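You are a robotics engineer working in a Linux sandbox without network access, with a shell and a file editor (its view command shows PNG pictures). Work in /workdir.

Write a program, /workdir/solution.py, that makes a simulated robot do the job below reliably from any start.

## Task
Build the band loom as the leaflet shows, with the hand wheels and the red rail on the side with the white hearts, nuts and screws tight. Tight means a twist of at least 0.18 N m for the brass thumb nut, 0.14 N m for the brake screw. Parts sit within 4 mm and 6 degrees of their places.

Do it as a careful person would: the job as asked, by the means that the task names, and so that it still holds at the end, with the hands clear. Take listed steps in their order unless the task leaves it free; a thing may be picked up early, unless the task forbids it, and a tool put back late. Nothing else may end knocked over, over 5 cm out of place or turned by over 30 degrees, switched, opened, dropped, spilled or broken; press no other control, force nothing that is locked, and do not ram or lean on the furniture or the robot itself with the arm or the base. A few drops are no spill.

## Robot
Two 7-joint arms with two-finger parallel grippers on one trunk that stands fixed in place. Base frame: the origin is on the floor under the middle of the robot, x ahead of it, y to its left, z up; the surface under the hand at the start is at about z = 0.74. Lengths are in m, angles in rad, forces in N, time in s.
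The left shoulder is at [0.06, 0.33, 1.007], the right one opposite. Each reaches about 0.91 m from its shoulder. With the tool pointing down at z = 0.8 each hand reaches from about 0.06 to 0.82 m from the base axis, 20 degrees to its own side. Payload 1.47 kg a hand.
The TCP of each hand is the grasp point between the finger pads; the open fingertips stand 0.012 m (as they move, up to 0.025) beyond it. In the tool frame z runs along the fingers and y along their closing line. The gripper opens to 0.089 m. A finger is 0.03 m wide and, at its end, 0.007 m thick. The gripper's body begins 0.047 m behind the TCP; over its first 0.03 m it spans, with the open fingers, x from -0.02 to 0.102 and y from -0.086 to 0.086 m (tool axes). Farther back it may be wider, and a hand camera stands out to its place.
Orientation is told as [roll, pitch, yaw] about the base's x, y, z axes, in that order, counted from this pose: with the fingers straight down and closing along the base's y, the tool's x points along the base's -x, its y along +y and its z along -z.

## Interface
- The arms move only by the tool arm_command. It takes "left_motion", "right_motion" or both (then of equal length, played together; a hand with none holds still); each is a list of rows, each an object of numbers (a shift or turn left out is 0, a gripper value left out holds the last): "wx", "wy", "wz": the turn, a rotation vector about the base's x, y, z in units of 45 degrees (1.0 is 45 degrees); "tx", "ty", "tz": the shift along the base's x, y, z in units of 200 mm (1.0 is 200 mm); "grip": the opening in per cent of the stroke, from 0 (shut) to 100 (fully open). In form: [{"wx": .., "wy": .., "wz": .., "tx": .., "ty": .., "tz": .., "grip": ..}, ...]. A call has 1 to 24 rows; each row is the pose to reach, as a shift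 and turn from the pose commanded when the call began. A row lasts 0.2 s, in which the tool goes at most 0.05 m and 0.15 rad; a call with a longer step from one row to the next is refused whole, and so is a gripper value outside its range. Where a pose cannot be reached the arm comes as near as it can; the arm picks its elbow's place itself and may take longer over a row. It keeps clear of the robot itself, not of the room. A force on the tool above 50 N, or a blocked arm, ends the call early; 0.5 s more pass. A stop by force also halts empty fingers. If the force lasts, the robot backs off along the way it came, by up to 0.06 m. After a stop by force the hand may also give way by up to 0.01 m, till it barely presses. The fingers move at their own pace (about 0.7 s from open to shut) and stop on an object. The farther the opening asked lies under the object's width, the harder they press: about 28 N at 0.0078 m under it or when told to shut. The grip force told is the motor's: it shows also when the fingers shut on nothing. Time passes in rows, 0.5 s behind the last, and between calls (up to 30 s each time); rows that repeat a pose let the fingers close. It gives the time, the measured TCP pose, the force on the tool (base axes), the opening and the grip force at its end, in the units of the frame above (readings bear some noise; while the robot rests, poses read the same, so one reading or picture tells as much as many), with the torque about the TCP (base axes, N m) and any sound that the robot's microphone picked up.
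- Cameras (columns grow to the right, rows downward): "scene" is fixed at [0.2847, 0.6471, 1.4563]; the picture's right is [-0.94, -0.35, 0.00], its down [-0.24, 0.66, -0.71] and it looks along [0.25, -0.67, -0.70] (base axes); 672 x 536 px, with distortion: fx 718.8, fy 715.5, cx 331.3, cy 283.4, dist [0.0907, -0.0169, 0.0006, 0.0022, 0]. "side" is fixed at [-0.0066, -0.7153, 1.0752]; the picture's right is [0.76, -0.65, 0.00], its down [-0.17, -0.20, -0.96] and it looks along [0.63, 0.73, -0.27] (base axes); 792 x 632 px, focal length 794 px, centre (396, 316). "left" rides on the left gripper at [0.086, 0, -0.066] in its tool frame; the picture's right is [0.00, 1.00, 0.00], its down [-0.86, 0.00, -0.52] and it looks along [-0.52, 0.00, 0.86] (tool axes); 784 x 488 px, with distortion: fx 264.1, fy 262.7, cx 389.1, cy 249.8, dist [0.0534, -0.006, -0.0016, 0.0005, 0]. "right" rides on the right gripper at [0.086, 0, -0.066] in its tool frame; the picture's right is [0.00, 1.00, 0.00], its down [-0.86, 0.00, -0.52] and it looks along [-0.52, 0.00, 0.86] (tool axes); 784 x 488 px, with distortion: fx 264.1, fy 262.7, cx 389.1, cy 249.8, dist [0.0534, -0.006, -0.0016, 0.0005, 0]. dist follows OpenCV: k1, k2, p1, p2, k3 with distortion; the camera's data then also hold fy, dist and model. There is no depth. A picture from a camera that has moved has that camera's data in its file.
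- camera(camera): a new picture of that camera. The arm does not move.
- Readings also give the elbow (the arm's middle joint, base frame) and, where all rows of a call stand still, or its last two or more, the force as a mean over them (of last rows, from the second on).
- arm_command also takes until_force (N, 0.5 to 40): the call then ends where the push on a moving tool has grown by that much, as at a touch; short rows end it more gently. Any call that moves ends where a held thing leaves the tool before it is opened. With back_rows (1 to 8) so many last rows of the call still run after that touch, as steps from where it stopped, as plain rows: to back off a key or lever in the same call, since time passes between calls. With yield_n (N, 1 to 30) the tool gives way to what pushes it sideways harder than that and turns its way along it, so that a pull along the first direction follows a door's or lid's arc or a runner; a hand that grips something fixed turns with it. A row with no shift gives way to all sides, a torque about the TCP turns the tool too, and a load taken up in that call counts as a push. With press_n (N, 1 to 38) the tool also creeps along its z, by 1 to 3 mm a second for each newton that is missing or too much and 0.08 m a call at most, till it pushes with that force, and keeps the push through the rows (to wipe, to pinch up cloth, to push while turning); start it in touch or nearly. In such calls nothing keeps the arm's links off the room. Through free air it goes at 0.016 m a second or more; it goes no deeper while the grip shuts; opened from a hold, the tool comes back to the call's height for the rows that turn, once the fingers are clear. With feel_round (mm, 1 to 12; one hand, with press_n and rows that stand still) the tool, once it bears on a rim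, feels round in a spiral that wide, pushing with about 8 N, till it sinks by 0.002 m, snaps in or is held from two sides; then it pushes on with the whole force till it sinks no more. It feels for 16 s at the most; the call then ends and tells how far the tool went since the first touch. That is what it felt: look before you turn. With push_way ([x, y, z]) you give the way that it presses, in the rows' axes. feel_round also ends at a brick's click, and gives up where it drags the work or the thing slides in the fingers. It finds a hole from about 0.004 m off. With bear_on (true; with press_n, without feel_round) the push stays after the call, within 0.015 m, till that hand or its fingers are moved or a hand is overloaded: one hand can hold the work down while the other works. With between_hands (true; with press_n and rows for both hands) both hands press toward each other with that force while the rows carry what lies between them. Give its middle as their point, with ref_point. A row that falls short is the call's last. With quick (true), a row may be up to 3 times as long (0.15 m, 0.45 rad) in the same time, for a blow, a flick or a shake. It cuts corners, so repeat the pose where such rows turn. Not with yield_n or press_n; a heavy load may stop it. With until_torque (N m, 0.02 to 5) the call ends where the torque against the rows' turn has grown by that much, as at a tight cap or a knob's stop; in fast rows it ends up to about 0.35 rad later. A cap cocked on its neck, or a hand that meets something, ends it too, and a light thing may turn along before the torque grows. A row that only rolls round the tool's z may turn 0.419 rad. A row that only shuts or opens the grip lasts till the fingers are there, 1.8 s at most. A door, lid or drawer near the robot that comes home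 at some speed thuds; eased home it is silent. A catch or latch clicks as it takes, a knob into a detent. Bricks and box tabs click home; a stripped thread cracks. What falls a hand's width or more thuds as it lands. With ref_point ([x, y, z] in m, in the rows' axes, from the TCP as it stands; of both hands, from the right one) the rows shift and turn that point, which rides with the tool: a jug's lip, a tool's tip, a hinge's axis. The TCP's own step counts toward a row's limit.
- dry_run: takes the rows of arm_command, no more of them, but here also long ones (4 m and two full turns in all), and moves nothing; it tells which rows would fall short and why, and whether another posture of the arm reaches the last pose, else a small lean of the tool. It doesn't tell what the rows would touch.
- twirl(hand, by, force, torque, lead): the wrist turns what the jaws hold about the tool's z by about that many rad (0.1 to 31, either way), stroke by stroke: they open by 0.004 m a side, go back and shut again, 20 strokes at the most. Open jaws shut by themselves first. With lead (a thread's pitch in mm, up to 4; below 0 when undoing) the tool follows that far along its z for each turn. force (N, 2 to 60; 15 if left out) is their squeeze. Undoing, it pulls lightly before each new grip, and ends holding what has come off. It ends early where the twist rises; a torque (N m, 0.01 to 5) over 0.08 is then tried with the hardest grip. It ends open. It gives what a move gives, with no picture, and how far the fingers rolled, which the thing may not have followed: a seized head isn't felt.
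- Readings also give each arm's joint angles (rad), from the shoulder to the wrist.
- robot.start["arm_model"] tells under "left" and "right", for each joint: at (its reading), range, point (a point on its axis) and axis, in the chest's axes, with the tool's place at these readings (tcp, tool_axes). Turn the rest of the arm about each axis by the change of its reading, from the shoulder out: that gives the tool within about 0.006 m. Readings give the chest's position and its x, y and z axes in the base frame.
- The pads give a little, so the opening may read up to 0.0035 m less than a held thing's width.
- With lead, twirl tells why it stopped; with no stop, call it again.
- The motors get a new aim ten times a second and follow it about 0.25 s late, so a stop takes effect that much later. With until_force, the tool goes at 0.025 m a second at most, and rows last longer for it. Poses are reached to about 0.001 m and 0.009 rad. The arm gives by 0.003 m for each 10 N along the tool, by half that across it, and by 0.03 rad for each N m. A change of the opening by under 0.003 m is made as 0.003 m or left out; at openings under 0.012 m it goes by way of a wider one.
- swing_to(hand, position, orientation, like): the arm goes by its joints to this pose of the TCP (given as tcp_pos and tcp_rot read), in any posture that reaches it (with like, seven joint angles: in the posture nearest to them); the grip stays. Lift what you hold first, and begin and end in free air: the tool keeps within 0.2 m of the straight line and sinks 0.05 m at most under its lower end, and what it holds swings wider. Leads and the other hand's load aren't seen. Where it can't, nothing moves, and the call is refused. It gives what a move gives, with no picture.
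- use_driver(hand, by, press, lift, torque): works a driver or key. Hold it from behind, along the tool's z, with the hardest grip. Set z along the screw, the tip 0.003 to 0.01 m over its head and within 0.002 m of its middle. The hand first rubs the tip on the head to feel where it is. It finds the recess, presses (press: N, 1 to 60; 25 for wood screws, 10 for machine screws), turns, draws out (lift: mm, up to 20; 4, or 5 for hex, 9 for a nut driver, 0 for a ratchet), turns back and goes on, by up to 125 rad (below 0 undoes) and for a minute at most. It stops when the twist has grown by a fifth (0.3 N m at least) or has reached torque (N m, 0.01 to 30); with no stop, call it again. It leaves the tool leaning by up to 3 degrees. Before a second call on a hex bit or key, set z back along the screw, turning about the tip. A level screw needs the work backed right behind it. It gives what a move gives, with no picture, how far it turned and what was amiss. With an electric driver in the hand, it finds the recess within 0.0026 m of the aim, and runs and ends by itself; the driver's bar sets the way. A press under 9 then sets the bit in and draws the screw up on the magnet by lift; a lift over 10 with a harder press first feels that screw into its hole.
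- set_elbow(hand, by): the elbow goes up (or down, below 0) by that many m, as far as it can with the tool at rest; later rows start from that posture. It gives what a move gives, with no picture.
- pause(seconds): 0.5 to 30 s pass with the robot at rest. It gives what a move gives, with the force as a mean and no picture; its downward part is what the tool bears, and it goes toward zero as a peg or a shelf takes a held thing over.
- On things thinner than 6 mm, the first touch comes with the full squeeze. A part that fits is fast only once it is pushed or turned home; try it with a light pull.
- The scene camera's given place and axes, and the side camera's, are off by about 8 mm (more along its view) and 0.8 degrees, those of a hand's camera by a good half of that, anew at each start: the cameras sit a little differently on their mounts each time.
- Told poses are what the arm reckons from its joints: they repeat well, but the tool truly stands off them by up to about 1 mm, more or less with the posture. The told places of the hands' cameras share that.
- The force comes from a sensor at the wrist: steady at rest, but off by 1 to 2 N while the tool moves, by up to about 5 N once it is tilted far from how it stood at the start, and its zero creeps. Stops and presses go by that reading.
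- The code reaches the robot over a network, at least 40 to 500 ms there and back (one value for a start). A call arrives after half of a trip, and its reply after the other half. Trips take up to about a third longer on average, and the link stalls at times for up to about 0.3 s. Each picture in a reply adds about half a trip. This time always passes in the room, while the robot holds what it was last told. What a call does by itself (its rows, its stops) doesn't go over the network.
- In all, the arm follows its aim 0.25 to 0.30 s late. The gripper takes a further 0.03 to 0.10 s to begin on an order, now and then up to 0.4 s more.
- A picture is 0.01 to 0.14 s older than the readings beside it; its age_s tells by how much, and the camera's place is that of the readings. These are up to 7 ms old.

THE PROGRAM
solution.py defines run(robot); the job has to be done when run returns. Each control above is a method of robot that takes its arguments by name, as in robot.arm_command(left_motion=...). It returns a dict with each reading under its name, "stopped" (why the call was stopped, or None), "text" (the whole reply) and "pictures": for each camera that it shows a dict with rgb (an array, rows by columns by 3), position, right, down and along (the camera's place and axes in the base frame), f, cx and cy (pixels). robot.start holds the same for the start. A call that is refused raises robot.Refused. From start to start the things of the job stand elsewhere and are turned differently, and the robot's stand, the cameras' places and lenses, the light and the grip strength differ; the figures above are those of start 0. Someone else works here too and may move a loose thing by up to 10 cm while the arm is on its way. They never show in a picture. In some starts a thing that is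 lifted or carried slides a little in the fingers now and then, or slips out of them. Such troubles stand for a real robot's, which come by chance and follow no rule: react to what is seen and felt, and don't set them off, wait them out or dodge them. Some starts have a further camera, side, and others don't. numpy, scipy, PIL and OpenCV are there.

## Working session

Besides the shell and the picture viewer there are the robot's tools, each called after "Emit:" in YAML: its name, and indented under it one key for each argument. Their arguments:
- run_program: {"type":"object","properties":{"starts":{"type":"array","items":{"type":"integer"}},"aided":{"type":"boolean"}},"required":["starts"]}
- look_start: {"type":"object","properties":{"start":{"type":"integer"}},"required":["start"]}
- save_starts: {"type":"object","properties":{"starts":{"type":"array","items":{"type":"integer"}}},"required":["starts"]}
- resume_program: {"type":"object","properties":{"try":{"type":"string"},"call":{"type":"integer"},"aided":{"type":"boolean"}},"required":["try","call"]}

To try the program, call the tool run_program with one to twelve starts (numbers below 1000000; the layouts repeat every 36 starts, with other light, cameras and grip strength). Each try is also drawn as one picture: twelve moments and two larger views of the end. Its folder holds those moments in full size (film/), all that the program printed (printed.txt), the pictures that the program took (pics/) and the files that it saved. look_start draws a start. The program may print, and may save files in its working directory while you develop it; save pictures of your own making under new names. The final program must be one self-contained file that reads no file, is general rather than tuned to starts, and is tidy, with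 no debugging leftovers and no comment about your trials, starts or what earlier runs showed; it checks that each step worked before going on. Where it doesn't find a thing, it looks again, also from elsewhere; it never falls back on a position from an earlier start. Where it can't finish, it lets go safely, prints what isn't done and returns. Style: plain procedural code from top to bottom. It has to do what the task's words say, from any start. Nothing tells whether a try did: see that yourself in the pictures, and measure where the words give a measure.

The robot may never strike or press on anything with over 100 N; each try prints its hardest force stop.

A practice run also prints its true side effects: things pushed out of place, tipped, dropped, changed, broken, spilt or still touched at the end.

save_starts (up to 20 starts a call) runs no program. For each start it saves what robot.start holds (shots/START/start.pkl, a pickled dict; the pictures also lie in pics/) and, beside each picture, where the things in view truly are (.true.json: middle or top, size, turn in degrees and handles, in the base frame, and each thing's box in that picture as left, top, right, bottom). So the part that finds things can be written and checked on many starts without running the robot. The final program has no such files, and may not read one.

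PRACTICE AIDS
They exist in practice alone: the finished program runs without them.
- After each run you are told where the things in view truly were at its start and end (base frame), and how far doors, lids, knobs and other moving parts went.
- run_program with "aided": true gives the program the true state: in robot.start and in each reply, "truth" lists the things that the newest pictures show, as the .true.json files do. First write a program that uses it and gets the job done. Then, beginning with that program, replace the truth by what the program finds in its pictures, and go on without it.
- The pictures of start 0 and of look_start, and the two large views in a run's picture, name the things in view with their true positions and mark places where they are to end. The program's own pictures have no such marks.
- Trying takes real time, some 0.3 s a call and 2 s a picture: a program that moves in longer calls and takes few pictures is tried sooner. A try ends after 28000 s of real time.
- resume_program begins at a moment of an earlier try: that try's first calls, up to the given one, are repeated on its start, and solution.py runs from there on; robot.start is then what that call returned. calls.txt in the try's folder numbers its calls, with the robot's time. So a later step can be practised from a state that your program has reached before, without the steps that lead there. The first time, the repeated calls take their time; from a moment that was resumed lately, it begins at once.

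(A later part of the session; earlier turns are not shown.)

```bash
cd /workdir && sed -n 640,1130p solution.py
```

```text
def take_view(hand):
    picture = command("camera", camera=hand)["pictures"][hand]
    return make_view(picture, hand, *joint_state(hand), finger_gap(hand))


def place_view(view):
    """Sets where the tool and its camera truly stood, by the calibration."""
    view["tool"] = nudged(view["told"], view["levers"] @ S["zero"][view["hand"]])
    view["camera"] = view["tool"] @ view["on_tool"] @ S["mount"][view["hand"]]


def project(view, points):
    """Pixels of points, and the points in the camera's frame."""
    local = apply(inverse(view["camera"]), points)
    return local[..., :2] / np.maximum(local[..., 2:], 1e-3) * view["f"] + view["centre"], local


def at_pixels(image, uv):
    """The picture's values at pixels; those outside it read as its border."""
    height, width = image.shape[:2]
    rows, columns = np.clip(uv[..., 1] + 0.5, 0, height - 1), np.clip(uv[..., 0] + 0.5, 0, width - 1)
    return image[rows.astype(int), columns.astype(int)]


def has_colour(rgb, colour):
    """Which pixels of a picture have the colour."""
    hue, saturation, brightness = cv2.split(cv2.cvtColor(rgb * np.float32(1 / 255), cv2.COLOR_RGB2HSV))
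    return np.any([((hue - h0) % 360 <= h1 - h0) & (saturation >= s0) & (saturation <= s1) & (brightness >= b0)
                   & (brightness <= b1) for h0, h1, s0, s1, b0, b1 in COLOURS[colour]], 0)


def edge_distances(view, coloured):
    """For 8 headings, each pixel's distance in quarter pixels to an edge that runs that way beside the colour."""
    edges = np.where(cv2.dilate(coloured, np.ones((5, 5))) > 0, view["edges"], -9)
    away = (((edges < 0) | ((edges - 2 * k + 1) & 15 > 3)).astype(np.uint8) for k in range(8))
    distances = (np.minimum(cv2.distanceTransform(a, cv2.DIST_L2, 3), 63) for a in away)
    return np.array([cv2.convertScaleAbs(d, alpha=4) for d in distances])


def outline_match(model, poses, view, slack, edges=None):
    """For many poses: the share of the outline that is in the picture, and the share that lies near edges."""
    T = (inverse(view["camera"]) @ poses).astype(np.float32)
    if edges is None:
        way = -unit(np.einsum("nij,ni->nj", T[:, :3, :3], T[:, :3, 3]))
        row = np.minimum(np.arccos(np.clip(way[:, 2], -1, 1)) * 12 / np.pi, 11).astype(int)
        column = (np.arctan2(way[:, 1], way[:, 0]) * 12 / np.pi + 12).astype(int) % 24
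        edges = outline_table(model)[row * 24 + column]
    turned = edges.reshape(*edges.shape[:-2], -1, 3).astype(np.float32) @ np.swapaxes(T[:, :3, :3], 1, 2)
    points, tangents = turned[:, 0::2] + T[:, None, :3, 3], turned[:, 1::2]
    depth = np.maximum(points[..., 2], 1e-3)
    x, y = points[..., 0] / depth, points[..., 1] / depth
    heading = np.arctan2(tangents[..., 1] - y * tangents[..., 2], tangents[..., 0] - x * tangents[..., 2])
    height, width = view["free"].shape
    u = np.clip(x * view["f"] + np.float32(view["centre"][0] + 0.5), 0, width - 1).astype(np.int32)
    v = np.clip(y * view["f"] + np.float32(view["centre"][1] + 0.5), 0, height - 1).astype(np.int32)
    shown = view["free"][v, u]
    away = view["distances"][(heading * (8 / np.pi) + 8).astype(np.int32) % 8, v, u]
    near = 1 - away / np.minimum(6 + 4 * slack * view["f"] / depth, 250)
    return shown.mean(1), (shown * np.maximum(near, 0)).mean(1)


def unhidden(view, points, others):
    """Which points none of the other things hides."""
    eye, seen = view["camera"][:3, 3], np.ones(len(points), bool)
    sight = unit(points - eye)
    for other in others:
        model, back = S["models"][other["kind"]], inverse(other["pose"])
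        close = np.flatnonzero(length(np.cross(sight, other["pose"][:3, 3] - eye)) < model["radius"])
        if len(close) and other["kind"] != "mat":
            seen[close] &= ~blocked(model, apply(back, points[close]), apply(back, eye), -0.4 * MM)
    return seen


def shown_edges(model, T, view, others):
    """The model's edge points that a view shows, in the model's frame."""
    eye = view["camera"][:3, 3]
    edges = visible_edges(model, apply(inverse(T), eye))
    points, back = apply(T, edges[:, :3]), inverse(view["tool"])
    keep = at_pixels(view["framed"], project(view, points)[0])
    keep &= ~blocked(finger_model(view["gap"]), apply(back, points), apply(back, eye), 1 * MM)
    return edges[keep][unhidden(view, points[keep], others)]


def edge_misses(edges, T, view, radius):
    """How far across, in pixels, the nearest picture edge is from each model edge point, and how that changes."""
    points = apply(T, edges[:, :3])
    uv, local = project(view, points)
    along = unit(project(view, points + 0.2 * MM * edges[:, 3:] @ T[:3, :3].T)[0] - uv)
    across = along[:, ::-1] * [-1, 1]
    offsets = np.arange(-np.ceil(radius) - 1, np.ceil(radius) + 1.1, 0.5)
    grid = (uv[:, None, None] + across[:, None, None] * offsets[:, None]
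            + along[:, None, None] * np.array([-1, 1])[:, None, None]).astype(np.float32).reshape(len(uv), -1, 2)
    strips = cv2.remap(view["rgb"], grid, None, cv2.INTER_CUBIC).astype(np.float32).reshape(len(uv), 2, -1, 3)
    profile = strips.mean(1)
    slope = length(profile[:, 2:] - profile[:, :-2])
    before, peak, after = slope[:, :-2], slope[:, 1:-1], slope[:, 2:]
    straight = length(strips[:, 0, 2:-2] - strips[:, 1, 2:-2]) < peak + 3
    offsets = offsets[2:-2] + 0.25 * (before - after) / np.minimum(before - 2 * peak + after, -1e-6)
    merit = np.where((peak >= before) & (peak > after) & (peak > 4) & straight & (np.abs(offsets) < radius),
                     peak / (peak + 8) * np.exp(-(offsets / radius) ** 2), 0)
    best = np.arange(len(uv)), merit.argmax(1)
    pull = np.c_[across, -(across * local[:, :2]).sum(1) / local[:, 2]] * view["f"] / local[:, 2:]
    miss = np.where(merit[best] > 0, offsets[best], 0)
    weight = np.where(merit[best] > 0, peak[best] / (peak[best] + 8) / (1 + (3 * miss / radius) ** 2), 0)
    outward = pull @ view["camera"][:3, :3].T
    return dict(miss=miss, weight=weight, by_thing=np.c_[outward, np.cross(points - T[:3, 3], outward)],
                by_camera=-np.c_[pull, np.cross(local, pull)])


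def fit_pose(kind, T, views, others=(), radii=(4, 3, 2, 1.5, 1.5), spread=(0.02, 0.02, 0.02, 0.5, 0.5, 0.5),
             axes=np.eye(3)):
    """Moves a model onto the edges in the views; spread tells how far it may shift and turn along the axes."""
    model, start = S["models"][kind], T
    both = np.kron(np.eye(2), axes)
    prior = both @ np.diag(1 / np.square(spread)) @ both.T
    for k, radius in enumerate(radii):
        if k % 2 == 0:
            shown = [(view, shown_edges(model, T, view, others)) for view in views]
        H, g = prior.copy(), prior @ step_between(T, start)
        for view, edges in shown:
            if len(edges) > 5:
                e = edge_misses(edges, T, view, radius)
                H += e["by_thing"].T * e["weight"] @ e["by_thing"]
                g += e["by_thing"].T * e["weight"] @ e["miss"]
        T = nudged(T, np.linalg.solve(H, g))
    return T


def colour_share(model, T, view, others):
    """How well the thing's colour shows where it should, from 0 to 1."""
    shares = [1]
    for patch, colour in model["patches"]:
        points = apply(T, patch)
        uv = project(view, points)[0]
        coloured = has_colour(at_pixels(view["rgb"], uv)[None], colour)[0]
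        coloured = coloured[unhidden(view, points, others) & at_pixels(view["free"], uv)]
        shares.append((coloured.sum() + 1) / (0.7 * len(coloured) + 1))
    return min(shares)


def agreement(kind, T, views, others=(), radius=2.5, cap=np.inf):
    """How well the views bear out a thing at a pose, from 0 to 1, and how many whole views of it they hold.

    It counts no more than cap times what its edges along any one axis score, for stripes can mimic the long ones.
    """
    model, found, shown = S["models"][kind], np.zeros(3), np.zeros(3)
    for view in views:
        edges = shown_edges(model, T, view, others)
        if len(edges) > 5:
            e = edge_misses(edges, T, view, radius)
            shares = edges[:, 3:] ** 2 / len(visible_edges(model, apply(inverse(T), view["camera"][:3, 3])))
            on_edges = (e["weight"] > 0) * np.exp(-(e["miss"] / (0.48 * radius)) ** 2)
            found, shown = found + on_edges @ shares * colour_share(model, T, view, others), shown + shares.sum(0)
    score = found.sum() / max(shown.sum(), 1e-9)
    return min(score, cap * np.min((found + 0.05 * score + 1e-9) / (shown + 0.05))), shown.sum()


# ---------------------------------------------------------------- finding things

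def covers(kind, points, margin):
    """Which points lie over the mat or the base, grown by the margin."""
    over = np.zeros(len(points), bool)
    for thing in every(kind):
        reach = S["models"][kind]["boxes"][0, 1, :2] + margin
        over |= (np.abs(apply(inverse(thing["pose"]), points)[:, :2]) < reach).all(1)
    return over


def grounds(middle, reach, step, margin):
    """Grid points round a place, on each surface that may bear a thing there."""
    x, y = np.meshgrid(*(np.arange(-r, r + step, step) for r in np.broadcast_to(reach, 2)))
    points = np.c_[x.ravel() + middle[0], y.ravel() + middle[1], np.zeros(x.size)]
    if not every("mat"):
        return points + MAT_Z * Z
    off_base = ~covers("base", points, -margin)
    return np.vstack([points[off_base & ~covers("mat", points, -margin)] + TABLE_Z * Z,
                      points[off_base & covers("mat", points, margin)] + MAT_Z * Z,
                      points[covers("base", points, margin)] + BASE_Z * Z])


def ground_under(point):
    return BASE_Z if covers("base", point[None], 0)[0] else MAT_Z if covers("mat", point[None], 0)[0] else TABLE_Z


def orientations(model, step, leaning):
    """The orientations in which a thing may lie, or else lean."""
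    ups = model["rests"]
    if leaning:
        slopes = [a for a in np.arange(0, 360, 22.5) if a % 90 or model["round"]]
        ups = [turn(axis, a) @ up for axis, up in ((Y, Z), (X, Z))[:2 - model["round"]] for a in slopes]
    headings = turn(Z, np.arange(0, 360, 180 / np.ceil(min(model["size"] / step * 1.2, 45))))
    R = np.concatenate([headings @ turn_onto(up, Z) for up in ups])
    return R[distinct(model, R, 3 if len(headings) > 40 else 7)]


def search_step(model):
    return np.clip(model["size"] / 14, 2.5 * MM, 8 * MM)


def prepared(view, colour, others):
    """A view with its distances to the edges of a colour, and the depth at which known things block it."""
    depth = np.where(view["free"], np.float32(9), np.float32(0))
    for thing in others:
        if thing["kind"] not in ("mat", "base", "leaflet"):
            for box in S["models"][thing["kind"]]["hulls"]:
                uv, local = project(view, apply(thing["pose"], list(itertools.product(*box.T))))
                if local[:, 2].min() > 0.02:
                    hull = cv2.fillConvexPoly(np.zeros(depth.shape, np.uint8), cv2.convexHull(uv.astype(np.int32)), 1)
                    np.minimum(depth, local[:, 2].max(), out=depth, where=hull > 0)
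    coloured = has_colour(view["rgb"], colour).astype(np.uint8)
    distances = edge_distances(view, coloured)
    return dict(view, distances=distances, depth=depth.astype(np.float16),
                nearest=np.where(cv2.dilate(coloured, np.ones((7, 7))), distances.min(0), np.uint8(255)))


def in_sight(view, points):
    """Which points a prepared view shows, their pixels and their depths."""
    uv, local = project(view, points)
    return (at_pixels(view["depth"], uv) > local[..., 2]) & (local[..., 2] > 0.03), uv, local[..., 2]


def match(model, poses, views, slack, least=-1):
    """How well the outline at each pose lies on edges in the views; poses that fall under the least are given up."""
    tally, alive = np.zeros((len(poses), 2)), np.ones(len(poses), bool)
    for view in views:
        shown = np.flatnonzero(alive)
        shown = shown[in_sight(view, poses[shown, :3, 3])[0] | (model["size"] > 0.1)]
        for first in range(0, len(shown), 4000):
            some = shown[first:first + 4000]
            tally[some] += np.transpose(outline_match(model, poses[some], view, slack))
        alive &= tally[:, 1] > least * tally[:, 0] - 0.2
    return alive * tally[:, 1] / (tally[:, 0] + 0.6)


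def guesses(model, views, middle, reach, thorough):
    """Poses on a grid round a place at which the model may be, the likeliest first."""
    step = search_step(model)
    thickness = np.sort(model["high"] - model["low"])[1]
    ground = grounds(middle, reach, step, min(model["size"] / 3, 0.03))
    choices = [(ground, orientations(model, step, False))]
    if thorough:
        choices.append((ground, orientations(model, step, True)))
    elif model["size"] < 0.05:
        brink = covers("mat", ground, 0.02) & ~covers("mat", ground, -0.01)
        choices.append((ground[brink], orientations(model, step, True)))
    poses, scores = np.zeros((0, 4, 4)), np.zeros(0)
    for points, R in choices:
        heights = np.round(lowest(model, R), 3)
        for height in np.unique(heights):
            seeds, votes = points + height * Z, np.zeros((2, len(points)))
            for view in views:
                shown, uv, depth = in_sight(view, seeds)
                near = at_pixels(view["nearest"], uv)
                votes += [shown, shown & (near < 255) & (near * depth / view["f"] / 4 < thickness / 2 + step)]
            seeds = seeds[(votes[1] >= min(len(views), 2)) & (votes[1] >= 0.5 * votes[0])]
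            for some in np.array_split(seeds, len(seeds) * np.sum(heights == height) // 40000 + 1):
                fresh = pose(some[:, None], R[heights == height]).reshape(-1, 4, 4)
                poses, scores = np.concatenate([poses, fresh]), np.r_[scores, match(model, fresh, views, step, 0.35)]
                best = np.argsort(-scores)[:min(np.count_nonzero(scores), 20000)]
                poses, scores = poses[best], scores[best]
    return poses


def polished(model, poses, views):
    """The best matching pose round each of these rough ones, and its match."""
    random = np.random.default_rng(0)
    for reach in search_step(model) * np.array([0.9, 0.45, 0.25]):
        steps = random.uniform(-reach, reach, (90, 4)) * (np.arange(90) > 0)[:, None]
        tries = pose(poses[:, None, :3, 3] + steps[:, :3] * [1, 1, 0.3],
                     turn(Z, np.degrees(steps[:, 3] / model["radius"])) @ poses[:, None, :3, :3])
        scores = match(model, tries.reshape(-1, 4, 4), views, reach / 2).reshape(len(poses), -1)
        poses = tries[np.arange(len(poses)), scores.argmax(1)]
    return poses, scores.max(1)


def laid_flat(model, T):
    """The pose in which the thing rests on the surface under it, if it nearly does."""
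    ups = (model["flips"] @ model["rests"].T).transpose(0, 2, 1).reshape(-1, 3)
    up = T[2, :3]
    if model["round"]:
        ups = np.c_[np.outer(length(ups[:, :2]), unit(up[:2])), ups[:, 2]]
    rest = ups[np.argmax(ups @ up)]
    if rest @ up < 0.96:
        return None
    R = turn_onto(T[:3, :3] @ rest, Z) @ T[:3, :3]
    return pose([*T[:2, 3], ground_under(T[:3, 3]) + lowest(model, R)], R)


def settle(kind, T, views, others):
    """Fits a thing as it lies flat and as it leans; gives the merit and the pose of the more credible fit."""
    model, fits = S["models"][kind], []
    free = fit_pose(kind, T, views, others, (3, 3, 2, 1.5))
    flat = laid_flat(model, T)
    flat = laid_flat(model, free) if flat is None else pose(T[:3, 3], flat[:3, :3])
    if flat is not None:
        flat = fit_pose(kind, flat, views, others, (3, 2, 1.5, 1.5), (0.02, 0.02, 3e-4, 1e-4, 1e-4, 0.5))
        fits.append((merit(kind, flat, views, others) - hovering(kind, flat, others), flat))
    fits.append((merit(kind, free, views, others) - hovering(kind, free, others) - 0.05, free))
    return max(fits, key=lambda fit: fit[0])


def hovering(kind, T, others):
    """What speaks against a pose that touches no surface, or sinks into one or into a thing, unless it is at a seat."""
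    if any(length(spot_pose(seat)[:2, 3] - T[:2, 3]) < 4 * MM for seat in empty_seats(kind)):
        return 0
    model = S["models"][kind]
    below = [level for level in (TABLE_Z, MAT_Z, BASE_Z) if level <= ground_under(T[:3, 3]) + 0.009]
    height = T[2, 3] - lowest(model, T[:3, :3]) - np.array(below)
    off_ground = np.clip(20 * (height - 2 * MM), 0, 0.12) + np.clip(25 * (-height - 1 * MM), 0, 0.5)
    buried = [inside(S["models"][other["kind"]], apply(inverse(other["pose"]) @ T, model["patches"][-1][0])).mean()
              for other in others if T[2, 2] < 0.95]
    return off_ground.min() + 0.3 * sum(buried)


def look_alikes(model, T):
    """Other poses in which the thing would fill much the same room: turned over or round, or slid along."""
    extent, middle = model["high"] - model["low"], (model["high"] + model["low"]) / 2
    if model["size"] < 0.06:
        bulk, R = model["body"].mean(0), orientations(model, 0.003, False)
        poses = pose(apply(T, bulk) - R @ bulk, R)
        poses[:, 2, 3] = ground_under(T[:3, 3]) + lowest(model, R)
        return np.concatenate([poses, [T @ pose(2 * bulk[2] * Z, turn(X, 180))]])
    R = Rotation.create_group("O").as_matrix()
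    R = np.concatenate([[np.eye(3)], R[np.abs(np.abs(R) @ extent - extent).max(1) < 5 * MM]])
    poses = [T @ pose(middle - r @ middle, r) for r in R[distinct(model, R, 10)]]
    poses = np.array([other for other in poses if (laid_flat(model, other) is None) == (laid_flat(model, T) is None)])
    slides = np.arange(-48, 49, 4) * MM if model["size"] > 0.1 else [0]
    return shifted(poses[:, None], np.outer(slides, T[:3, np.argmax(extent)])).reshape(-1, 4, 4)


def overlaps(kind, T, others):
    """Whether a thing at a pose would lie in one of the others, or under the leaflet."""
    body = apply(T, S["models"][kind]["body"])
    for other in others:
        model, local = S["models"][other["kind"]], apply(inverse(other["pose"]), body)
        zenith = 9 * other["pose"][2, :3]
        within = blocked(model, local, zenith, 0) if other["kind"] == "leaflet" else inside(model, local)
        if within.mean() > {"base": 0.45, "leaflet": 0.6, "mat": 1}.get(other["kind"], 0.25):
            return True
    return False


def nearest_views(views, point, count):
    """The prepared views that show a point from nearest by."""
    showing = [view for view in views if in_sight(view, point)[0]]
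    return sorted(showing, key=lambda view: length(project(view, point)[1]))[:count]


def empty_seats(kind):
    return [seat for seat in S["seats"] if seat["kind"] == kind and seat["on"]["pose"] is not None and not seat["part"]]


def likely_poses(kind, middle, reach):
    """Sets of poses near a place: where lost things of this kind were, and at all depths in each empty seat."""
    sets = [thing["last"][None] for thing in lost(S["things"]) if thing["kind"] == kind and "last" in thing]
    for seat in empty_seats(kind):
        rises = np.arange(-THREAD * bool(seat["torque"]), min(seat["depth"], 0.025), 0.003)
        sets.append(shifted(spot_pose(seat), np.outer(rises, Z)))
    return [poses for poses in sets if (np.abs(poses[0, :2, 3] - middle[:2]) < np.add(reach, 0.01)).all()]


def candidates(kind, views, middle, reach, thorough, count):
    """The best fitting thing of this kind at each of the likeliest places."""
    model, others, places, found = S["models"][kind], known(), [], []
    views = [prepared(view, model["colour"], others) for view in views]
    poses = guesses(model, views, middle, reach, thorough)
    for T in likely_poses(kind, middle, reach):
        near = nearest_views(views, T[0, :3, 3], 6)
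        if near:
            places.append((*polished(model, T, near), near))
    while len(poses) and len(places) < 3 * count + 2:
        here = length(poses[:, :3, 3] - poses[0, :3, 3]) < min(0.4 * model["size"], 0.03)
        tries, poses = poses[here][:300], poses[~here]
        near = nearest_views(views, tries[0, :3, 3], 6)
        if near and not overlaps(kind, tries[0], others):
            places.append((*polished(model, tries[distinct(model, tries[:, :3, :3], 25)[:6]], near), near))
    for tries, scores, near in sorted(places, key=lambda place: -place[1].max()):
        tries = tries[np.argsort(-scores)[:3]]
        if len(found) == count or overlaps(kind, tries[0], [c for c in found if c["merit"] > SURE]):
            continue
        fits = [settle(kind, T, near, others) for T in tries]
        score, T = max(fits, key=lambda fit: fit[0])
        if score > 0.3:
            tries = look_alikes(model, T)
            tries = polished(model, tries, near)[0] if len(tries) < 25 else tries
            tries = sorted(tries, key=lambda T: -merit(kind, T, near[:3], others, 4))[:3]
            score, T = max(fits + [settle(kind, T, near, others) for T in tries], key=lambda fit: fit[0])
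        plain = [dict(view, distances=None, depth=None, nearest=None) for view in near[:4]]
        found.append(dict(kind=kind, pose=T, merit=score, views=plain))
    return found


def merit(kind, T, views, others, radius=2.5):
    score, count = agreement(kind, T, views, others, radius, np.inf if S["models"][kind]["round"] else 1.5)
    return score * count / (count + 0.25)


def known(without=()):
    return [t for t in S["things"] if t["pose"] is not None and not any(t is w for w in without)]


def find(things, views, middle, reach, least=SURE, thorough=False):
    """Gives the things that have no pose the best fitting ones near a place; tells the doubtful fits left over."""
    kinds = [thing["kind"] for thing in lost(things)]
    found = [c for kind in sorted(set(kinds)) for c in candidates(kind, views, middle, reach, thorough, len(kinds) + 2)]
    found.sort(key=lambda c: -c["merit"])
    for c in found:
        waiting = [thing for thing in lost(things) if thing["kind"] == c["kind"]]
        if waiting and c["merit"] > least and not overlaps(c["kind"], c["pose"], known()):
            waiting[0].update(c)
            if S["models"][c["kind"]]["footed"]:
                tell_foot(waiting[0])
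    return [c for c in found if c["merit"] > 0.25 and not overlaps(c["kind"], c["pose"], known())]


def tell_foot(thing):
    """A post's foot is the end that it was before; else the lower end or, if it has toppled, the one nearer the mat."""
    T, last, mat = thing["pose"], thing.get("last"), every("mat")[0]
    ends = apply(inverse(mat["pose"]) @ T, np.outer([-0.03, 0.03], Z))
    upright = np.diff(3 * ends[:, 2] + (np.abs(ends[:, :2]) - S["models"]["mat"]["high"][:2]).max(1))[0]
    if last is not None and abs(last[:3, 2] @ T[:3, 2]) > 0.7:
        upright = last[:3, 2] @ T[:3, 2]
    if upright < 0:
        thing["pose"] = T @ pose(R=turn(Y, 180))
    if abs(T[2, 2]) < 0.8:
        thing["toppled"] = True


def lost(things):
    return [thing for thing in things if thing["pose"] is None]


def look(hand, target, count, distance=0.26):
    """Takes pictures of a place from sides that differ as much as the arm allows."""
    ray = CAMERA_AXES @ unit(np.array([0, -0.3, 1]))
    downward = turn(Y, np.degrees(np.arcsin(-ray[0]))) @ TOOL_AT_ZERO
    leans = [np.eye(3)] + [turn(turn(Z, a) @ X, b) for a in range(0, 360, 30) for b in (18, 33, 48)]
    R = (np.array(leans)[:, None] @ turn(Z, np.arange(0, 360, 30)) @ downward).reshape(-1, 3, 3)
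    R = R[R[:, 2, 2] < -0.7]
    tools, rays = pose(target - R @ (CAMERA_AT + distance * ray), R), R @ ray
    joints, usable = in_reach(hand, tools)
    around = obstacles()
    usable &= (hand_room(tools, FULL_GAP, around) > 0.015) & (arm_room(hand, joints, around) > 0.015)
    for other in known():
        if length(other["pose"][:3, 3] - target) > 0.03 and other["kind"] not in ("mat", "base"):
            model, back = S["models"][other["kind"]], inverse(other["pose"])
            usable &= ~blocked(model, apply(back, target - distance * rays), apply(back, target), 0)
    views, fresh = [], np.full(len(R), 2.0)
    while len(views) < count and usable.any():
        effort = np.abs(joints - natural_joints(hand)).max(1)
        k = np.argmax(np.where(usable, fresh - 0.2 * effort - 2 * np.abs(rays[:, 2] + 0.92) - R[:, 2, 2], -9))
        usable[k] = False
        try:
            travel(hand, tools[k], None if S["held"][hand] else FULL_GAP)
        except Blocked:
            continue
        views.append(take_view(hand))
        apart = np.arccos(np.clip((np.einsum("nij,ij->n", R, R[k]) - 1) / 2, -1, 1))
        fresh = np.minimum(fresh, np.minimum(length(rays - rays[k]) / 0.6, 1) + np.minimum(apart / 1.4, 1))
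    return views


def calibrate(views, radii):
    """Finds how the cameras sit on their mounts and how far the joints read off, together with the base's pose."""
    base = every("base")[0]
    prior = np.diag(1 / np.square([1, 1, 1e-6, 1e-6, 1e-6, 1] + 2 * ([0.0015] * 6 + [0.0003] * 7)))
    for radius in radii:
        offsets = [np.r_[step_between(S["mount"][hand], np.eye(4)), -S["zero"][hand]] for hand in HANDS]
        H, g = prior.copy(), prior @ np.concatenate([np.zeros(6), *offsets])
        for view in views:
            edges = shown_edges(S["models"]["base"], base["pose"], view, known([base]))
            edges = edges[np.abs(edges[:, 2]) < 1e-4]
            if len(edges) > 30:
                e = edge_misses(edges, base["pose"], view, radius)
                shift, spin = view["levers"][:3].T, view["levers"][3:].T
                shift = shift + np.cross(spin, base["pose"][:3, 3] - view["tool"][:3, 3])
                by_arm = np.c_[e["by_camera"], -e["by_thing"] @ np.c_[shift, spin].T]
                J = np.hstack([e["by_thing"]] + [by_arm * (view["hand"] == hand) for hand in HANDS])
                H, g = H + J.T * e["weight"] @ J, g + J.T * e["weight"] @ e["miss"]
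        steps = np.linalg.solve(H, g)
        base["pose"] = nudged(base["pose"], steps[:6])
        for hand, step in zip(HANDS, steps[6:].reshape(2, 13)):
            S["mount"][hand] = S["mount"][hand] @ nudged(np.eye(4), step[:6])
            S["zero"][hand] = S["zero"][hand] + step[6:]
        for view in views:
            place_view(view)


# ---------------------------------------------------------------- the first look round

def set_up(robot):
```

```bash
cd /workdir && sed -n 1130,1500p solution.py
```

```text
def set_up(robot):
    start = robot.start
    S.update(robot=robot, reading=start, arms=start["arm_model"], chest=np.array(start["chest position"]),
             things=[], seats=[], failed=[], held=dict.fromkeys(HANDS),
             mount=dict.fromkeys(HANDS, np.eye(4)), zero=dict.fromkeys(HANDS, np.zeros(7)),
             models={kind: make_model(shape) for kind, shape in SHAPES.items()})
    for hand in HANDS:
        move(hand, shifted(tool_pose(hand), Z * (1.1 - tool_pose(hand)[2, 3])), gap=FULL_GAP)
    for hand in HANDS:
        swing(hand, park_pose(hand))


def add(*kinds):
    things = [dict(kind=kind, pose=None) for kind in kinds]
    S["things"] += things
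    return things


def levelled(T, height):
    return pose([*T[:2, 3], height], turn(Z, np.degrees(np.arctan2(T[1, 0], T[0, 0]))))


def on_base(x, y, z=0):
    """A point given in mm from the middle of the base's top, with the hearts toward -x."""
    return apply(every("base")[0]["pose"], np.array([x, y, z]) * MM)


def find_base():
    """Finds the base and the leaflet from high above, and turns the base's frame by the hearts."""
    base, leaflet = add("base", "leaflet")
    views = []
    for hand, y in (("left", 0.05), ("left", 0.2), ("right", -0.15)):
        views += look(hand, np.array([0.58, y, MAT_Z]), 3, 0.43)
        find([base], views[::-1], (0.55, 0), (0.35, 0.4), 0.15)
        find([leaflet], views, (0.8, 0), 0.3, 0.15)
        if not lost(S["things"]):
            break
    else:
        raise Trouble("the base or the leaflet was not found")
    base["pose"] = levelled(base["pose"], BASE_Z)
    whiteness = [sum(at_pixels(view["rgb"], project(view, on_base(x, y))[0]).min().item()
                     for y in (-55, 55) for view in base["views"]) for x in (-69, 69)]
    if whiteness[1] > whiteness[0]:
        base["pose"] = base["pose"] @ pose(R=turn(Z, 180))
    return views


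def find_mat(views):
    """The mat is the green patch round the base."""
    x, y = np.meshgrid(np.arange(-500, 500, 4), np.arange(-700, 700, 4))
    points = apply(every("base")[0]["pose"], np.stack([x, y, np.full(x.shape, -24)], 2) * MM)
    votes = np.zeros(x.shape)
    for view in views:
        uv = project(view, points)[0]
        votes += at_pixels(view["free"], uv) * (has_colour(at_pixels(view["rgb"], uv), "green") - 0.4)
    green = cv2.morphologyEx((votes > 0.5).astype(np.uint8), cv2.MORPH_OPEN, np.ones((3, 3)))
    patch = max(cv2.findContours(green, cv2.RETR_EXTERNAL, cv2.CHAIN_APPROX_NONE)[0], key=cv2.contourArea)
    corners = cv2.boxPoints(cv2.minAreaRect(points[patch[:, 0, 1], patch[:, 0, 0], :2].astype(np.float32)))
    short = min(corners[1] - corners[0], corners[2] - corners[1], key=length)
    guess = pose([*corners.mean(0), MAT_Z], turn(Z, np.degrees(np.arctan2(short[1], short[0]))))
    fitted = fit_pose("mat", guess, views, known(), (8, 6, 4, 3, 2), (0.02, 0.02, 1e-5, 1e-5, 1e-5, 0.1))
    add("mat")[0]["pose"] = fitted


def look_round():
    """Takes pictures of the whole work place with both hands, and calibrates their cameras on the base."""
    views = find_base()
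    base, leaflet = S["things"]
    middle = on_base(0, 0)
    for hand, places in (("left", [(-0.12, 0.33), (0.1, 0.36), (0.2, 0.15)]), ("right", [(-0.1, -0.33), (0.1, -0.3)])):
        views += look(hand, middle, 4)
        for x, y in places:
            views += look(hand, middle + [x, y, 0], 2)
    for widest in (20, 28, 14):
        calibrate(views, np.geomspace(widest, 1.5, 40))
        worst = min(agreement("base", base["pose"], [view for view in views if view["hand"] == hand])[0]
                    for hand in HANDS)
        if worst > 0.72:
            break
    if worst < SURE:
        raise Trouble("the cameras could not be calibrated")
    leaflet["pose"] = fit_pose("leaflet", leaflet["pose"], views, known([leaflet]), (8, 6, 4, 3))
    return views


def look_closer(point, count, distance):
    """Pictures of a place by the hand that is nearer to it, or else by the other."""
    for hand in sorted(HANDS, key=lambda hand: (not S["held"][hand], length(shoulder(hand) - point))):
        views = look(hand, point, count, distance)
        if views:
            return views
    return []


def seek(things, views, middle, reach, least=LIKELY):
    """Finds things in the views, looking closer where a fit is doubtful; tells whether all are found."""
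    for thorough in (False, True):
        doubtful = find(things, views, middle, reach, thorough=thorough)
        for c in doubtful[:len(lost(things)) + 2]:
            same = [thing for thing in lost(things) if thing["kind"] == c["kind"]]
            if same and not overlaps(c["kind"], c["pose"], known()):
                close = look_closer(c["pose"][:3, 3], 3, 0.15 + S["models"][c["kind"]]["size"] / 2)
                views += close
                find(lost(things), close + c["views"][:max(2 - len(close), 0)], c["pose"][:3, 3], 0.03, least, True)
        if not lost(things):
            return True
    return False


def seek_everywhere(things, views, first=0):
    """Searches the whole work place, with more pictures from elsewhere for as long as something is missing."""
    rounds = [([], LIKELY), ([(x, y) for y in (380, 130, -130, -380) for x in (-140, 170)], LIKELY - 0.04),
              ([(x, y) for y in (-460, -230, 0, 230, 460) for x in (-180, 40, 260)], LIKELY - 0.09)]
    for places, least in rounds[first:]:
        views += [view for x, y in places for view in look_closer(on_base(x, y, -24), 1, 0.24)]
        if seek(things, views[-22:], on_base(60, 0), (0.33, 0.58) if places else (0.31, 0.47), least):
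            return
    raise Trouble(f"the {lost(things)[0]['kind']} was not found")


def find_holder(thing):
    """A holder is under the thing that it holds."""
    kind = HOLDERS[thing["kind"]]
    along = thing["pose"][:3, 2 if S["models"][thing["kind"]]["round"] else 0]
    guess = pose(thing["pose"][:3, 3], turn(Z, np.degrees(np.arctan2(along[1], along[0]))))
    guess = levelled(guess, ground_under(guess[:3, 3]) - S["models"][kind]["low"][2])
    guess = fit_pose(kind, guess, thing["views"], known(), (3, 2), (0.001, 0.001, 1e-5, 1e-5, 1e-5, 0.01))
    add(kind)[0]["pose"] = guess


def find_parts(views):
    find_mat(views)
    held = add(*HOLDERS)
    seek_everywhere(held, views)
    for thing in held:
        find_holder(thing)
    for kinds in (["screw block"], ["red rail", "blue rail"], ["notched post"] * 4 + ["grooved post"] * 2,
                  ["washer"] * 2, ["nut"] * 2, ["screw"] * 2):
        seek_everywhere(add(*kinds), views)
    for thing in S["things"]:
        thing.pop("views", None)


# ---------------------------------------------------------------- planning grips

def grips_of(kind):
    """Tool poses in a thing's frame, the widths there, and costs that are low for a broad hold near the middle."""
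    model = S["models"][kind]
    if "grips" not in model:
        across, back = (a.ravel() * MM for a in np.meshgrid(np.arange(-14.5, 15), np.arange(1.5, 25)))
        found = []
        for axis, width, points, insets in GRIPS[kind]:
            width, reach, rows = width * MM, tip_reach(width * MM), []
            by_faces = model["round"] and axis[2] == 1
            under = width / 2 - (1.2 if by_faces else 0.5) * MM
            pads = [np.c_[across, np.full(across.shape, side * under), reach - back] for side in (-1, 1)]
            R = turn_onto(Y, axis) @ turn(Y, [0] if by_faces else np.arange(0, 360, 15))[:, None] @ turn(Z, [0, 180])
            R = R.reshape(-1, 3, 3)
            asides = (0, -0.01, 0.01, -0.02, 0.02)[:5 if by_faces else 3 if model["size"] < 0.06 else 1]
            for point, inset, aside in itertools.product(np.array(points) * MM, np.array(insets) * MM, asides):
                tools = pose(point - R @ [aside, 0, reach - inset], R)
                room = gaps(placed_boxes(hand_model(width + PLAY), tools), placed_boxes(model, np.eye(4))).min(1)
                rows += [(T, min(inside(model, apply(T, pad)).sum() for pad in pads), length(point), aside)
                         for T in tools[room > (2 if model["round"] else 4) * MM]]
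            broadest = min(max(row[1] for row in rows), 250)
            for T, area, offset, aside in rows:
                if area > 0.15 * broadest:
                    cost = 0.25 * broadest / min(area, broadest) + offset * (4 + 50 * offset) + 50 * abs(aside)
                    found.append((T, width, cost, aside == 0))
        model["grips"] = dict(zip(("tools", "widths", "costs", "centred"), map(np.array, zip(*found))))
    return model["grips"]


def variants(model, T):
    """The poses that are as good for a thing as this one."""
    if not model["round"]:
        return T @ pose(R=model["swaps"])
    level = unit(np.cross(Z, T[:3, 2])) if abs(T[2, 2]) < 0.9999 else Y
    R = np.stack([np.cross(level, T[:3, 2]), level, T[:3, 2]], 1)
    return pose(T[:3, 3], (R @ model["swaps"][:, None] @ turn(Z, np.arange(0, 360, 15))).reshape(-1, 3, 3))


def aligned(model, T, goal):
    """The pose that is as good as the goal and needs the least turn from T."""
    options = goal[:3, :3] @ model["swaps"]
    if model["round"]:
        options = [turn_onto(T[:3, 2], R[:, 2]) @ T[:3, :3] for R in options]
    return pose(goal[:3, 3], max(options, key=lambda R: np.trace(R.T @ T[:3, :3])))


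def backed(T, distance):
    return shifted(T, -distance * T[..., :3, 2])


def efforts(tools, width, play, rise, around):
    """For both hands, what it costs to work at each tool pose: coming along the fingers, closing and going up."""
    costs, gap = np.full((2, len(tools)), np.inf), width + play
    ok = np.flatnonzero((tools[:, 2, 2] < -0.38) & (np.abs(tools[:, 2, 1]) < 0.72))
    room = np.full(len(tools), 0.008)
    for back, up in ((0, 0), (APPROACH / 2, 0), (APPROACH, 0), (0, rise / 2), (0, rise)):
        if len(ok):
            room[ok] = np.minimum(room[ok], hand_room(shifted(backed(tools[ok], back), up * Z), gap, around, 0.011))
            ok = ok[room[ok] > 0.6 * MM]
    ok = ok[gaps(placed_boxes(solid(finger_boxes(width)[:2]), tools[ok]), around, 1 * MM).min(1) > 0]
    for k, hand in enumerate(HANDS):
        near = ok[length(tools[ok, :3, 3] - 0.25 * tools[ok, :3, 2] - shoulder(hand)) < 0.8]
        if len(near):
            poses = np.concatenate([tools[near], backed(tools[near], APPROACH), shifted(tools[near], rise * Z)])
            joints, reached = in_reach(hand, poses)
            reached &= arm_room(hand, joints, around) > 0.01
            joints, reached = joints.reshape(3, -1, 7), reached.reshape(3, -1).all(0)
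            strain = 0.02 * joints[0, :, 6] ** 2 + 0.1 * joints[0, :, 4] ** 2
            strain += 2 * np.maximum(0.9 - joints[..., 3].min(0), 0)
            slant = 2.5 * (1 + tools[near, 2, 2]) + 1.5 * np.abs(tools[near, 2, 1])
            costs[k, near] = np.where(reached, strain + slant + 120 * (0.008 - room[near]), np.inf)
        for T in (T for failed, T in S["failed"] if failed == hand):
            costs[k] += 1.5 * (length(tools[:, :3, 3] - T[:3, 3]) < 0.02) * (
                np.einsum("nij,ij->n", tools[:, :3, :3], T[:3, :3]) > 2.8)
    return costs


def holds(kind, spot, around, grips, wanted, play, leans=(0,)):
    """For both hands and each wanted grip: the least cost and the tool pose of holding a thing at a spot.

    A thing may lean about its x in the closing fingers, at a cost.
    """
    poses = np.array([variants(S["models"][kind], spot_pose(spot) @ pose(R=turn(X, lean))) for lean in leans])
    tools = poses.reshape(-1, 1, 4, 4) @ grips["tools"]
    costs = np.full((2,) + tools.shape[:2], np.inf)
    for width in np.unique(grips["widths"][wanted]):
        some = wanted & (grips["widths"] == width)
        costs[:, :, some] = efforts(tools[:, some].reshape(-1, 4, 4), width, play, spot["depth"] + HOVER,
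                                    around).reshape(2, len(tools), -1)
    costs += np.repeat(np.abs(leans) / 12, poses.shape[1])[:, None]
    return costs.min(1), tools[costs.argmin(1), np.arange(len(wanted))]


def make_spot(on, at, depth=0, **details):
    """A place for a part, given in the frame of the thing it is on; depth is how far the part goes down into it."""
    return dict(on=on, at=at, depth=depth, **details)


def spot_pose(spot):
    return spot["on"]["pose"] @ spot["at"]


def depth_of(thing):
    """How far a thing has to rise to be free of what it may be in or on."""
    return max([0.018] + [seat["depth"] for seat in empty_seats(thing["kind"])
                          if length(spot_pose(seat)[:2, 3] - thing["pose"][:2, 3]) < 0.01])


def stopovers(thing, around):
    """Free places where a thing can be put down to be gripped anew or by the other hand."""
    model, mat = S["models"][thing["kind"]], every("mat")[0]
    x, y = np.meshgrid(np.arange(-0.15, 0.151, 0.015), np.arange(-0.39, 0.391, 0.015))
    points = np.c_[x.ravel(), y.ravel(), np.zeros(x.size)]
    frames = mat["pose"] @ pose(points + 0.03 * Z)
    room = gaps((frames, np.tile([1e-3, 1e-3, 0.03], (len(points), 1))), around, 0.08)
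    reach = np.max([length(frames[:, :2, 3] - shoulder(hand)[:2]) for hand in HANDS], 0)
    worth, spots = np.minimum(room, 0.065) - 0.15 * np.abs(reach - 0.58), []
    for _ in range(3):
        point = points[np.argmax(np.where(room > min(model["radius"], 0.025) + 0.008, worth, -9))]
        worth = worth - 0.05 * (length(points - point) < 0.12)
        for up in model["steady"]:
            R = turn(Z, np.arange(0, 360, 45)) @ turn_onto(up, Z)
            spots += [make_spot(mat, pose(point + lowest(model, r) * Z, r @ flip))
                      for r in R[distinct(model, R, 10)] for flip in model["flips"][:1 + model["footed"]]]
    return [spot for spot in spots if gaps(placed_boxes(model, spot_pose(spot)), around).min() > 0.01
            and covers("mat", apply(spot_pose(spot), model["body"]), -0.01).all()]


def cradle_spots(thing, around):
    """A rail is rolled over by way of a free cradle, in whose slots it rests on one of its long edges."""
    model, mat, spots = S["models"][thing["kind"]], every("mat")[0], []
    for cradle, side, (roll, edge) in itertools.product(every("cradle"), (-1, 1), ((45, -3), (135, 9))):
        R = turn(X, side * roll)
        T = cradle["pose"] @ pose(MM * (11.4 * Z - R @ [0, -9 * side, edge]), R)
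        if "rail" in thing["kind"] and gaps(placed_boxes(model, shifted(T, 0.012 * Z)), around).min() > 0:
            spots.append(make_spot(mat, inverse(mat["pose"]) @ T))
    return spots


def tipping_spots(thing, spots):
    """A nut on its head is let go just over the mat and nearly on its rim, onto which it then tips."""
    return [make_spot(spot["on"], shifted(spot["at"] @ pose(R=turn(Y, -14)), 5 * MM * Z)) for spot in spots
            if thing["kind"] == "nut" and thing["pose"][2, 2] < -0.9 and spot["at"][2, 0] > 0.99]


def route(thing, goal, hops, play):
    """The cheapest way of a thing to its goal in so many moves at the most: its cost and its first move."""
    kind, around, grips = thing["kind"], obstacles([thing]), grips_of(thing["kind"])
    wanted = grips["centred"] | (play < PLAY)
    spots = [goal, make_spot(thing, np.eye(4), depth_of(thing))]
    options = [holds(kind, goal, around, grips, wanted, play),
               holds(kind, spots[1], around, grips, wanted, play, (0, -10, 10, -18, 18) if "rail" in kind else (0,))]
    wanted = (grips["centred"] & (hops > 2)) | np.isfinite(options[0][0]).any(0) | np.isfinite(options[1][0]).any(0)
    if hops > 1 and np.isfinite(options[1][0]).any():
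        free = stopovers(thing, around)
        spots += free + cradle_spots(thing, around) + tipping_spots(thing, free)
        options += [holds(kind, spot, around, grips, wanted, play) for spot in spots[2:]]
    costs = np.array([option[0] + grips["costs"] / 2 for option in options])
    moves = np.array([(costs + leaving).min((1, 2)) for leaving in costs]) + 1.2
    moves[:, 1] = np.inf
    remaining = np.r_[0, np.full(len(spots) - 1, np.inf)]
    for _ in range(hops - 1):
        remaining = np.minimum(remaining, (moves + remaining).min(1))
    stop = np.argmin(moves[1] + remaining)
    k, g = np.unravel_index(np.argmin(costs[1] + costs[stop]), costs.shape[1:])
    return dict(cost=moves[1, stop] + remaining[stop], thing=thing, spot=spots[stop], hand=HANDS[k], play=play,
                grip=grips["tools"][g], width=grips["widths"][g], take=options[1][1][k, g], put=options[stop][1][k, g])


def plan(things, goal):
    """The next move for one of the things, the one that gets to the goal most easily if any gets there at once."""
    best = min((route(thing, goal, 1, PLAY) for thing in things), key=lambda way: way["cost"])
    for thing, (hops, play, good) in itertools.product(things, ((2, PLAY, 3.3), (6, PLAY / 2, 9))):
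        if best["cost"] > (good if thing is things[0] else 99):
            best = min(best, route(thing, goal, hops, play), key=lambda way: way["cost"])
    return best


def touches(model, T, heading):
    """Poses of the shut fingers from which to move a part along a heading, and which of them press on its top.

    They stand behind it, or on top of it if it rolls or lies on something smoother than the mat.
    """
    fingers, middle = finger_model(0), apply(T, model["body"].mean(0))
    leans = np.concatenate([turn(X, [0, -25, 25]), turn(Y, [-25, 25])])[:, None] @ turn(Z, [0, 90, 180, 270])
    R, ground = heading @ leans.reshape(-1, 3, 3) @ TOOL_AT_ZERO, ground_under(middle)
    low = pose(np.c_[middle[:2] - tip_reach(0) * R[:, :2, 2], ground + 3 * MM + lowest(fingers, R)], R)
    ways = np.tile(-heading[:, 0], (len(R), 1))
    if ground != MAT_Z or (model["round"] and abs(T[2, 2]) < 0.7):
        tops = [shifted(low, (apply(T, point) - middle) * [1, 1, 0]) for point in model["body"][:8]]
        low, ways = np.concatenate([low] + tops), np.vstack([ways, np.tile(Z, (8 * len(R), 1))])
    tools = shifted(low, np.arange(0, model["radius"] + 0.04, 2 * MM)[:, None, None] * ways)
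    clear = gaps(placed_boxes(fingers, tools), placed_boxes(model, T)).min(2) > 1 * MM
    return tools[clear.argmax(0), np.arange(len(ways))], ways[:, 2] > 0


def way_out(thing):
    """The best push that takes a part from where there is no room for a grip into the open."""
    kind, T, around = thing["kind"], thing["last"], obstacles([thing])
    model, grips, ways = S["models"][kind], grips_of(kind), []
    ground, along = ground_under(T[:3, 3]), max(T[:2, :3].T * (model["high"] - model["low"])[:, None], key=length)
    tall = around[0][:, 2, 3] + (np.abs(around[0][:, 2, :3]) * around[1]).sum(1) > ground + 4 * MM
    for heading in turn(Z, np.degrees(np.arctan2(along[1], along[0])) + np.arange(0, 360, 45)):
        tools, on_top = touches(model, T, heading)
        for distance in (0.03, 0.06, 0.1):
            shifts = np.outer(np.linspace(0, distance, 11), heading[:, 0])
            room = gaps(placed_boxes(model, shifted(T, shifts)), (around[0][tall], around[1][tall])).min(1)
            jams = room.min() < np.clip(room[0] - 2 * MM, -7 * MM, -2 * MM)
            if jams or ground_under(T[:3, 3] + 1.3 * shifts[-1]) != ground:
                break
            costs = np.max([efforts(shifted(tools, shift), 0, 0, HOVER, around) for shift in shifts[::2]], 0)
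            costs += on_top * (1 + 30 * length(backed(tools, -tip_reach(0))[:, :2, 3] - T[:2, 3]))
            k, g = np.unravel_index(np.argmin(costs), costs.shape)
            if np.isinf(costs[k, g]):
                break
            end = make_spot(dict(pose=shifted(T, shifts[-1])), np.eye(4), 0.018)
            choice = np.isfinite(holds(kind, end, around, grips, grips["centred"], PLAY)[0]).sum()
            ways.append(dict(worth=np.log1p(choice) + 30 * room[-1] - 15 * distance - costs[k, g] / 2, hand=HANDS[k],
                             tool=tools[g], on_top=on_top[g], shift=shifts[-1]))
    if not ways:
        raise Blocked(f"there is no room to grip the {kind} or to push it")
    return max(ways, key=lambda way: way["worth"])


# ---------------------------------------------------------------- keeping track

def seated():
```

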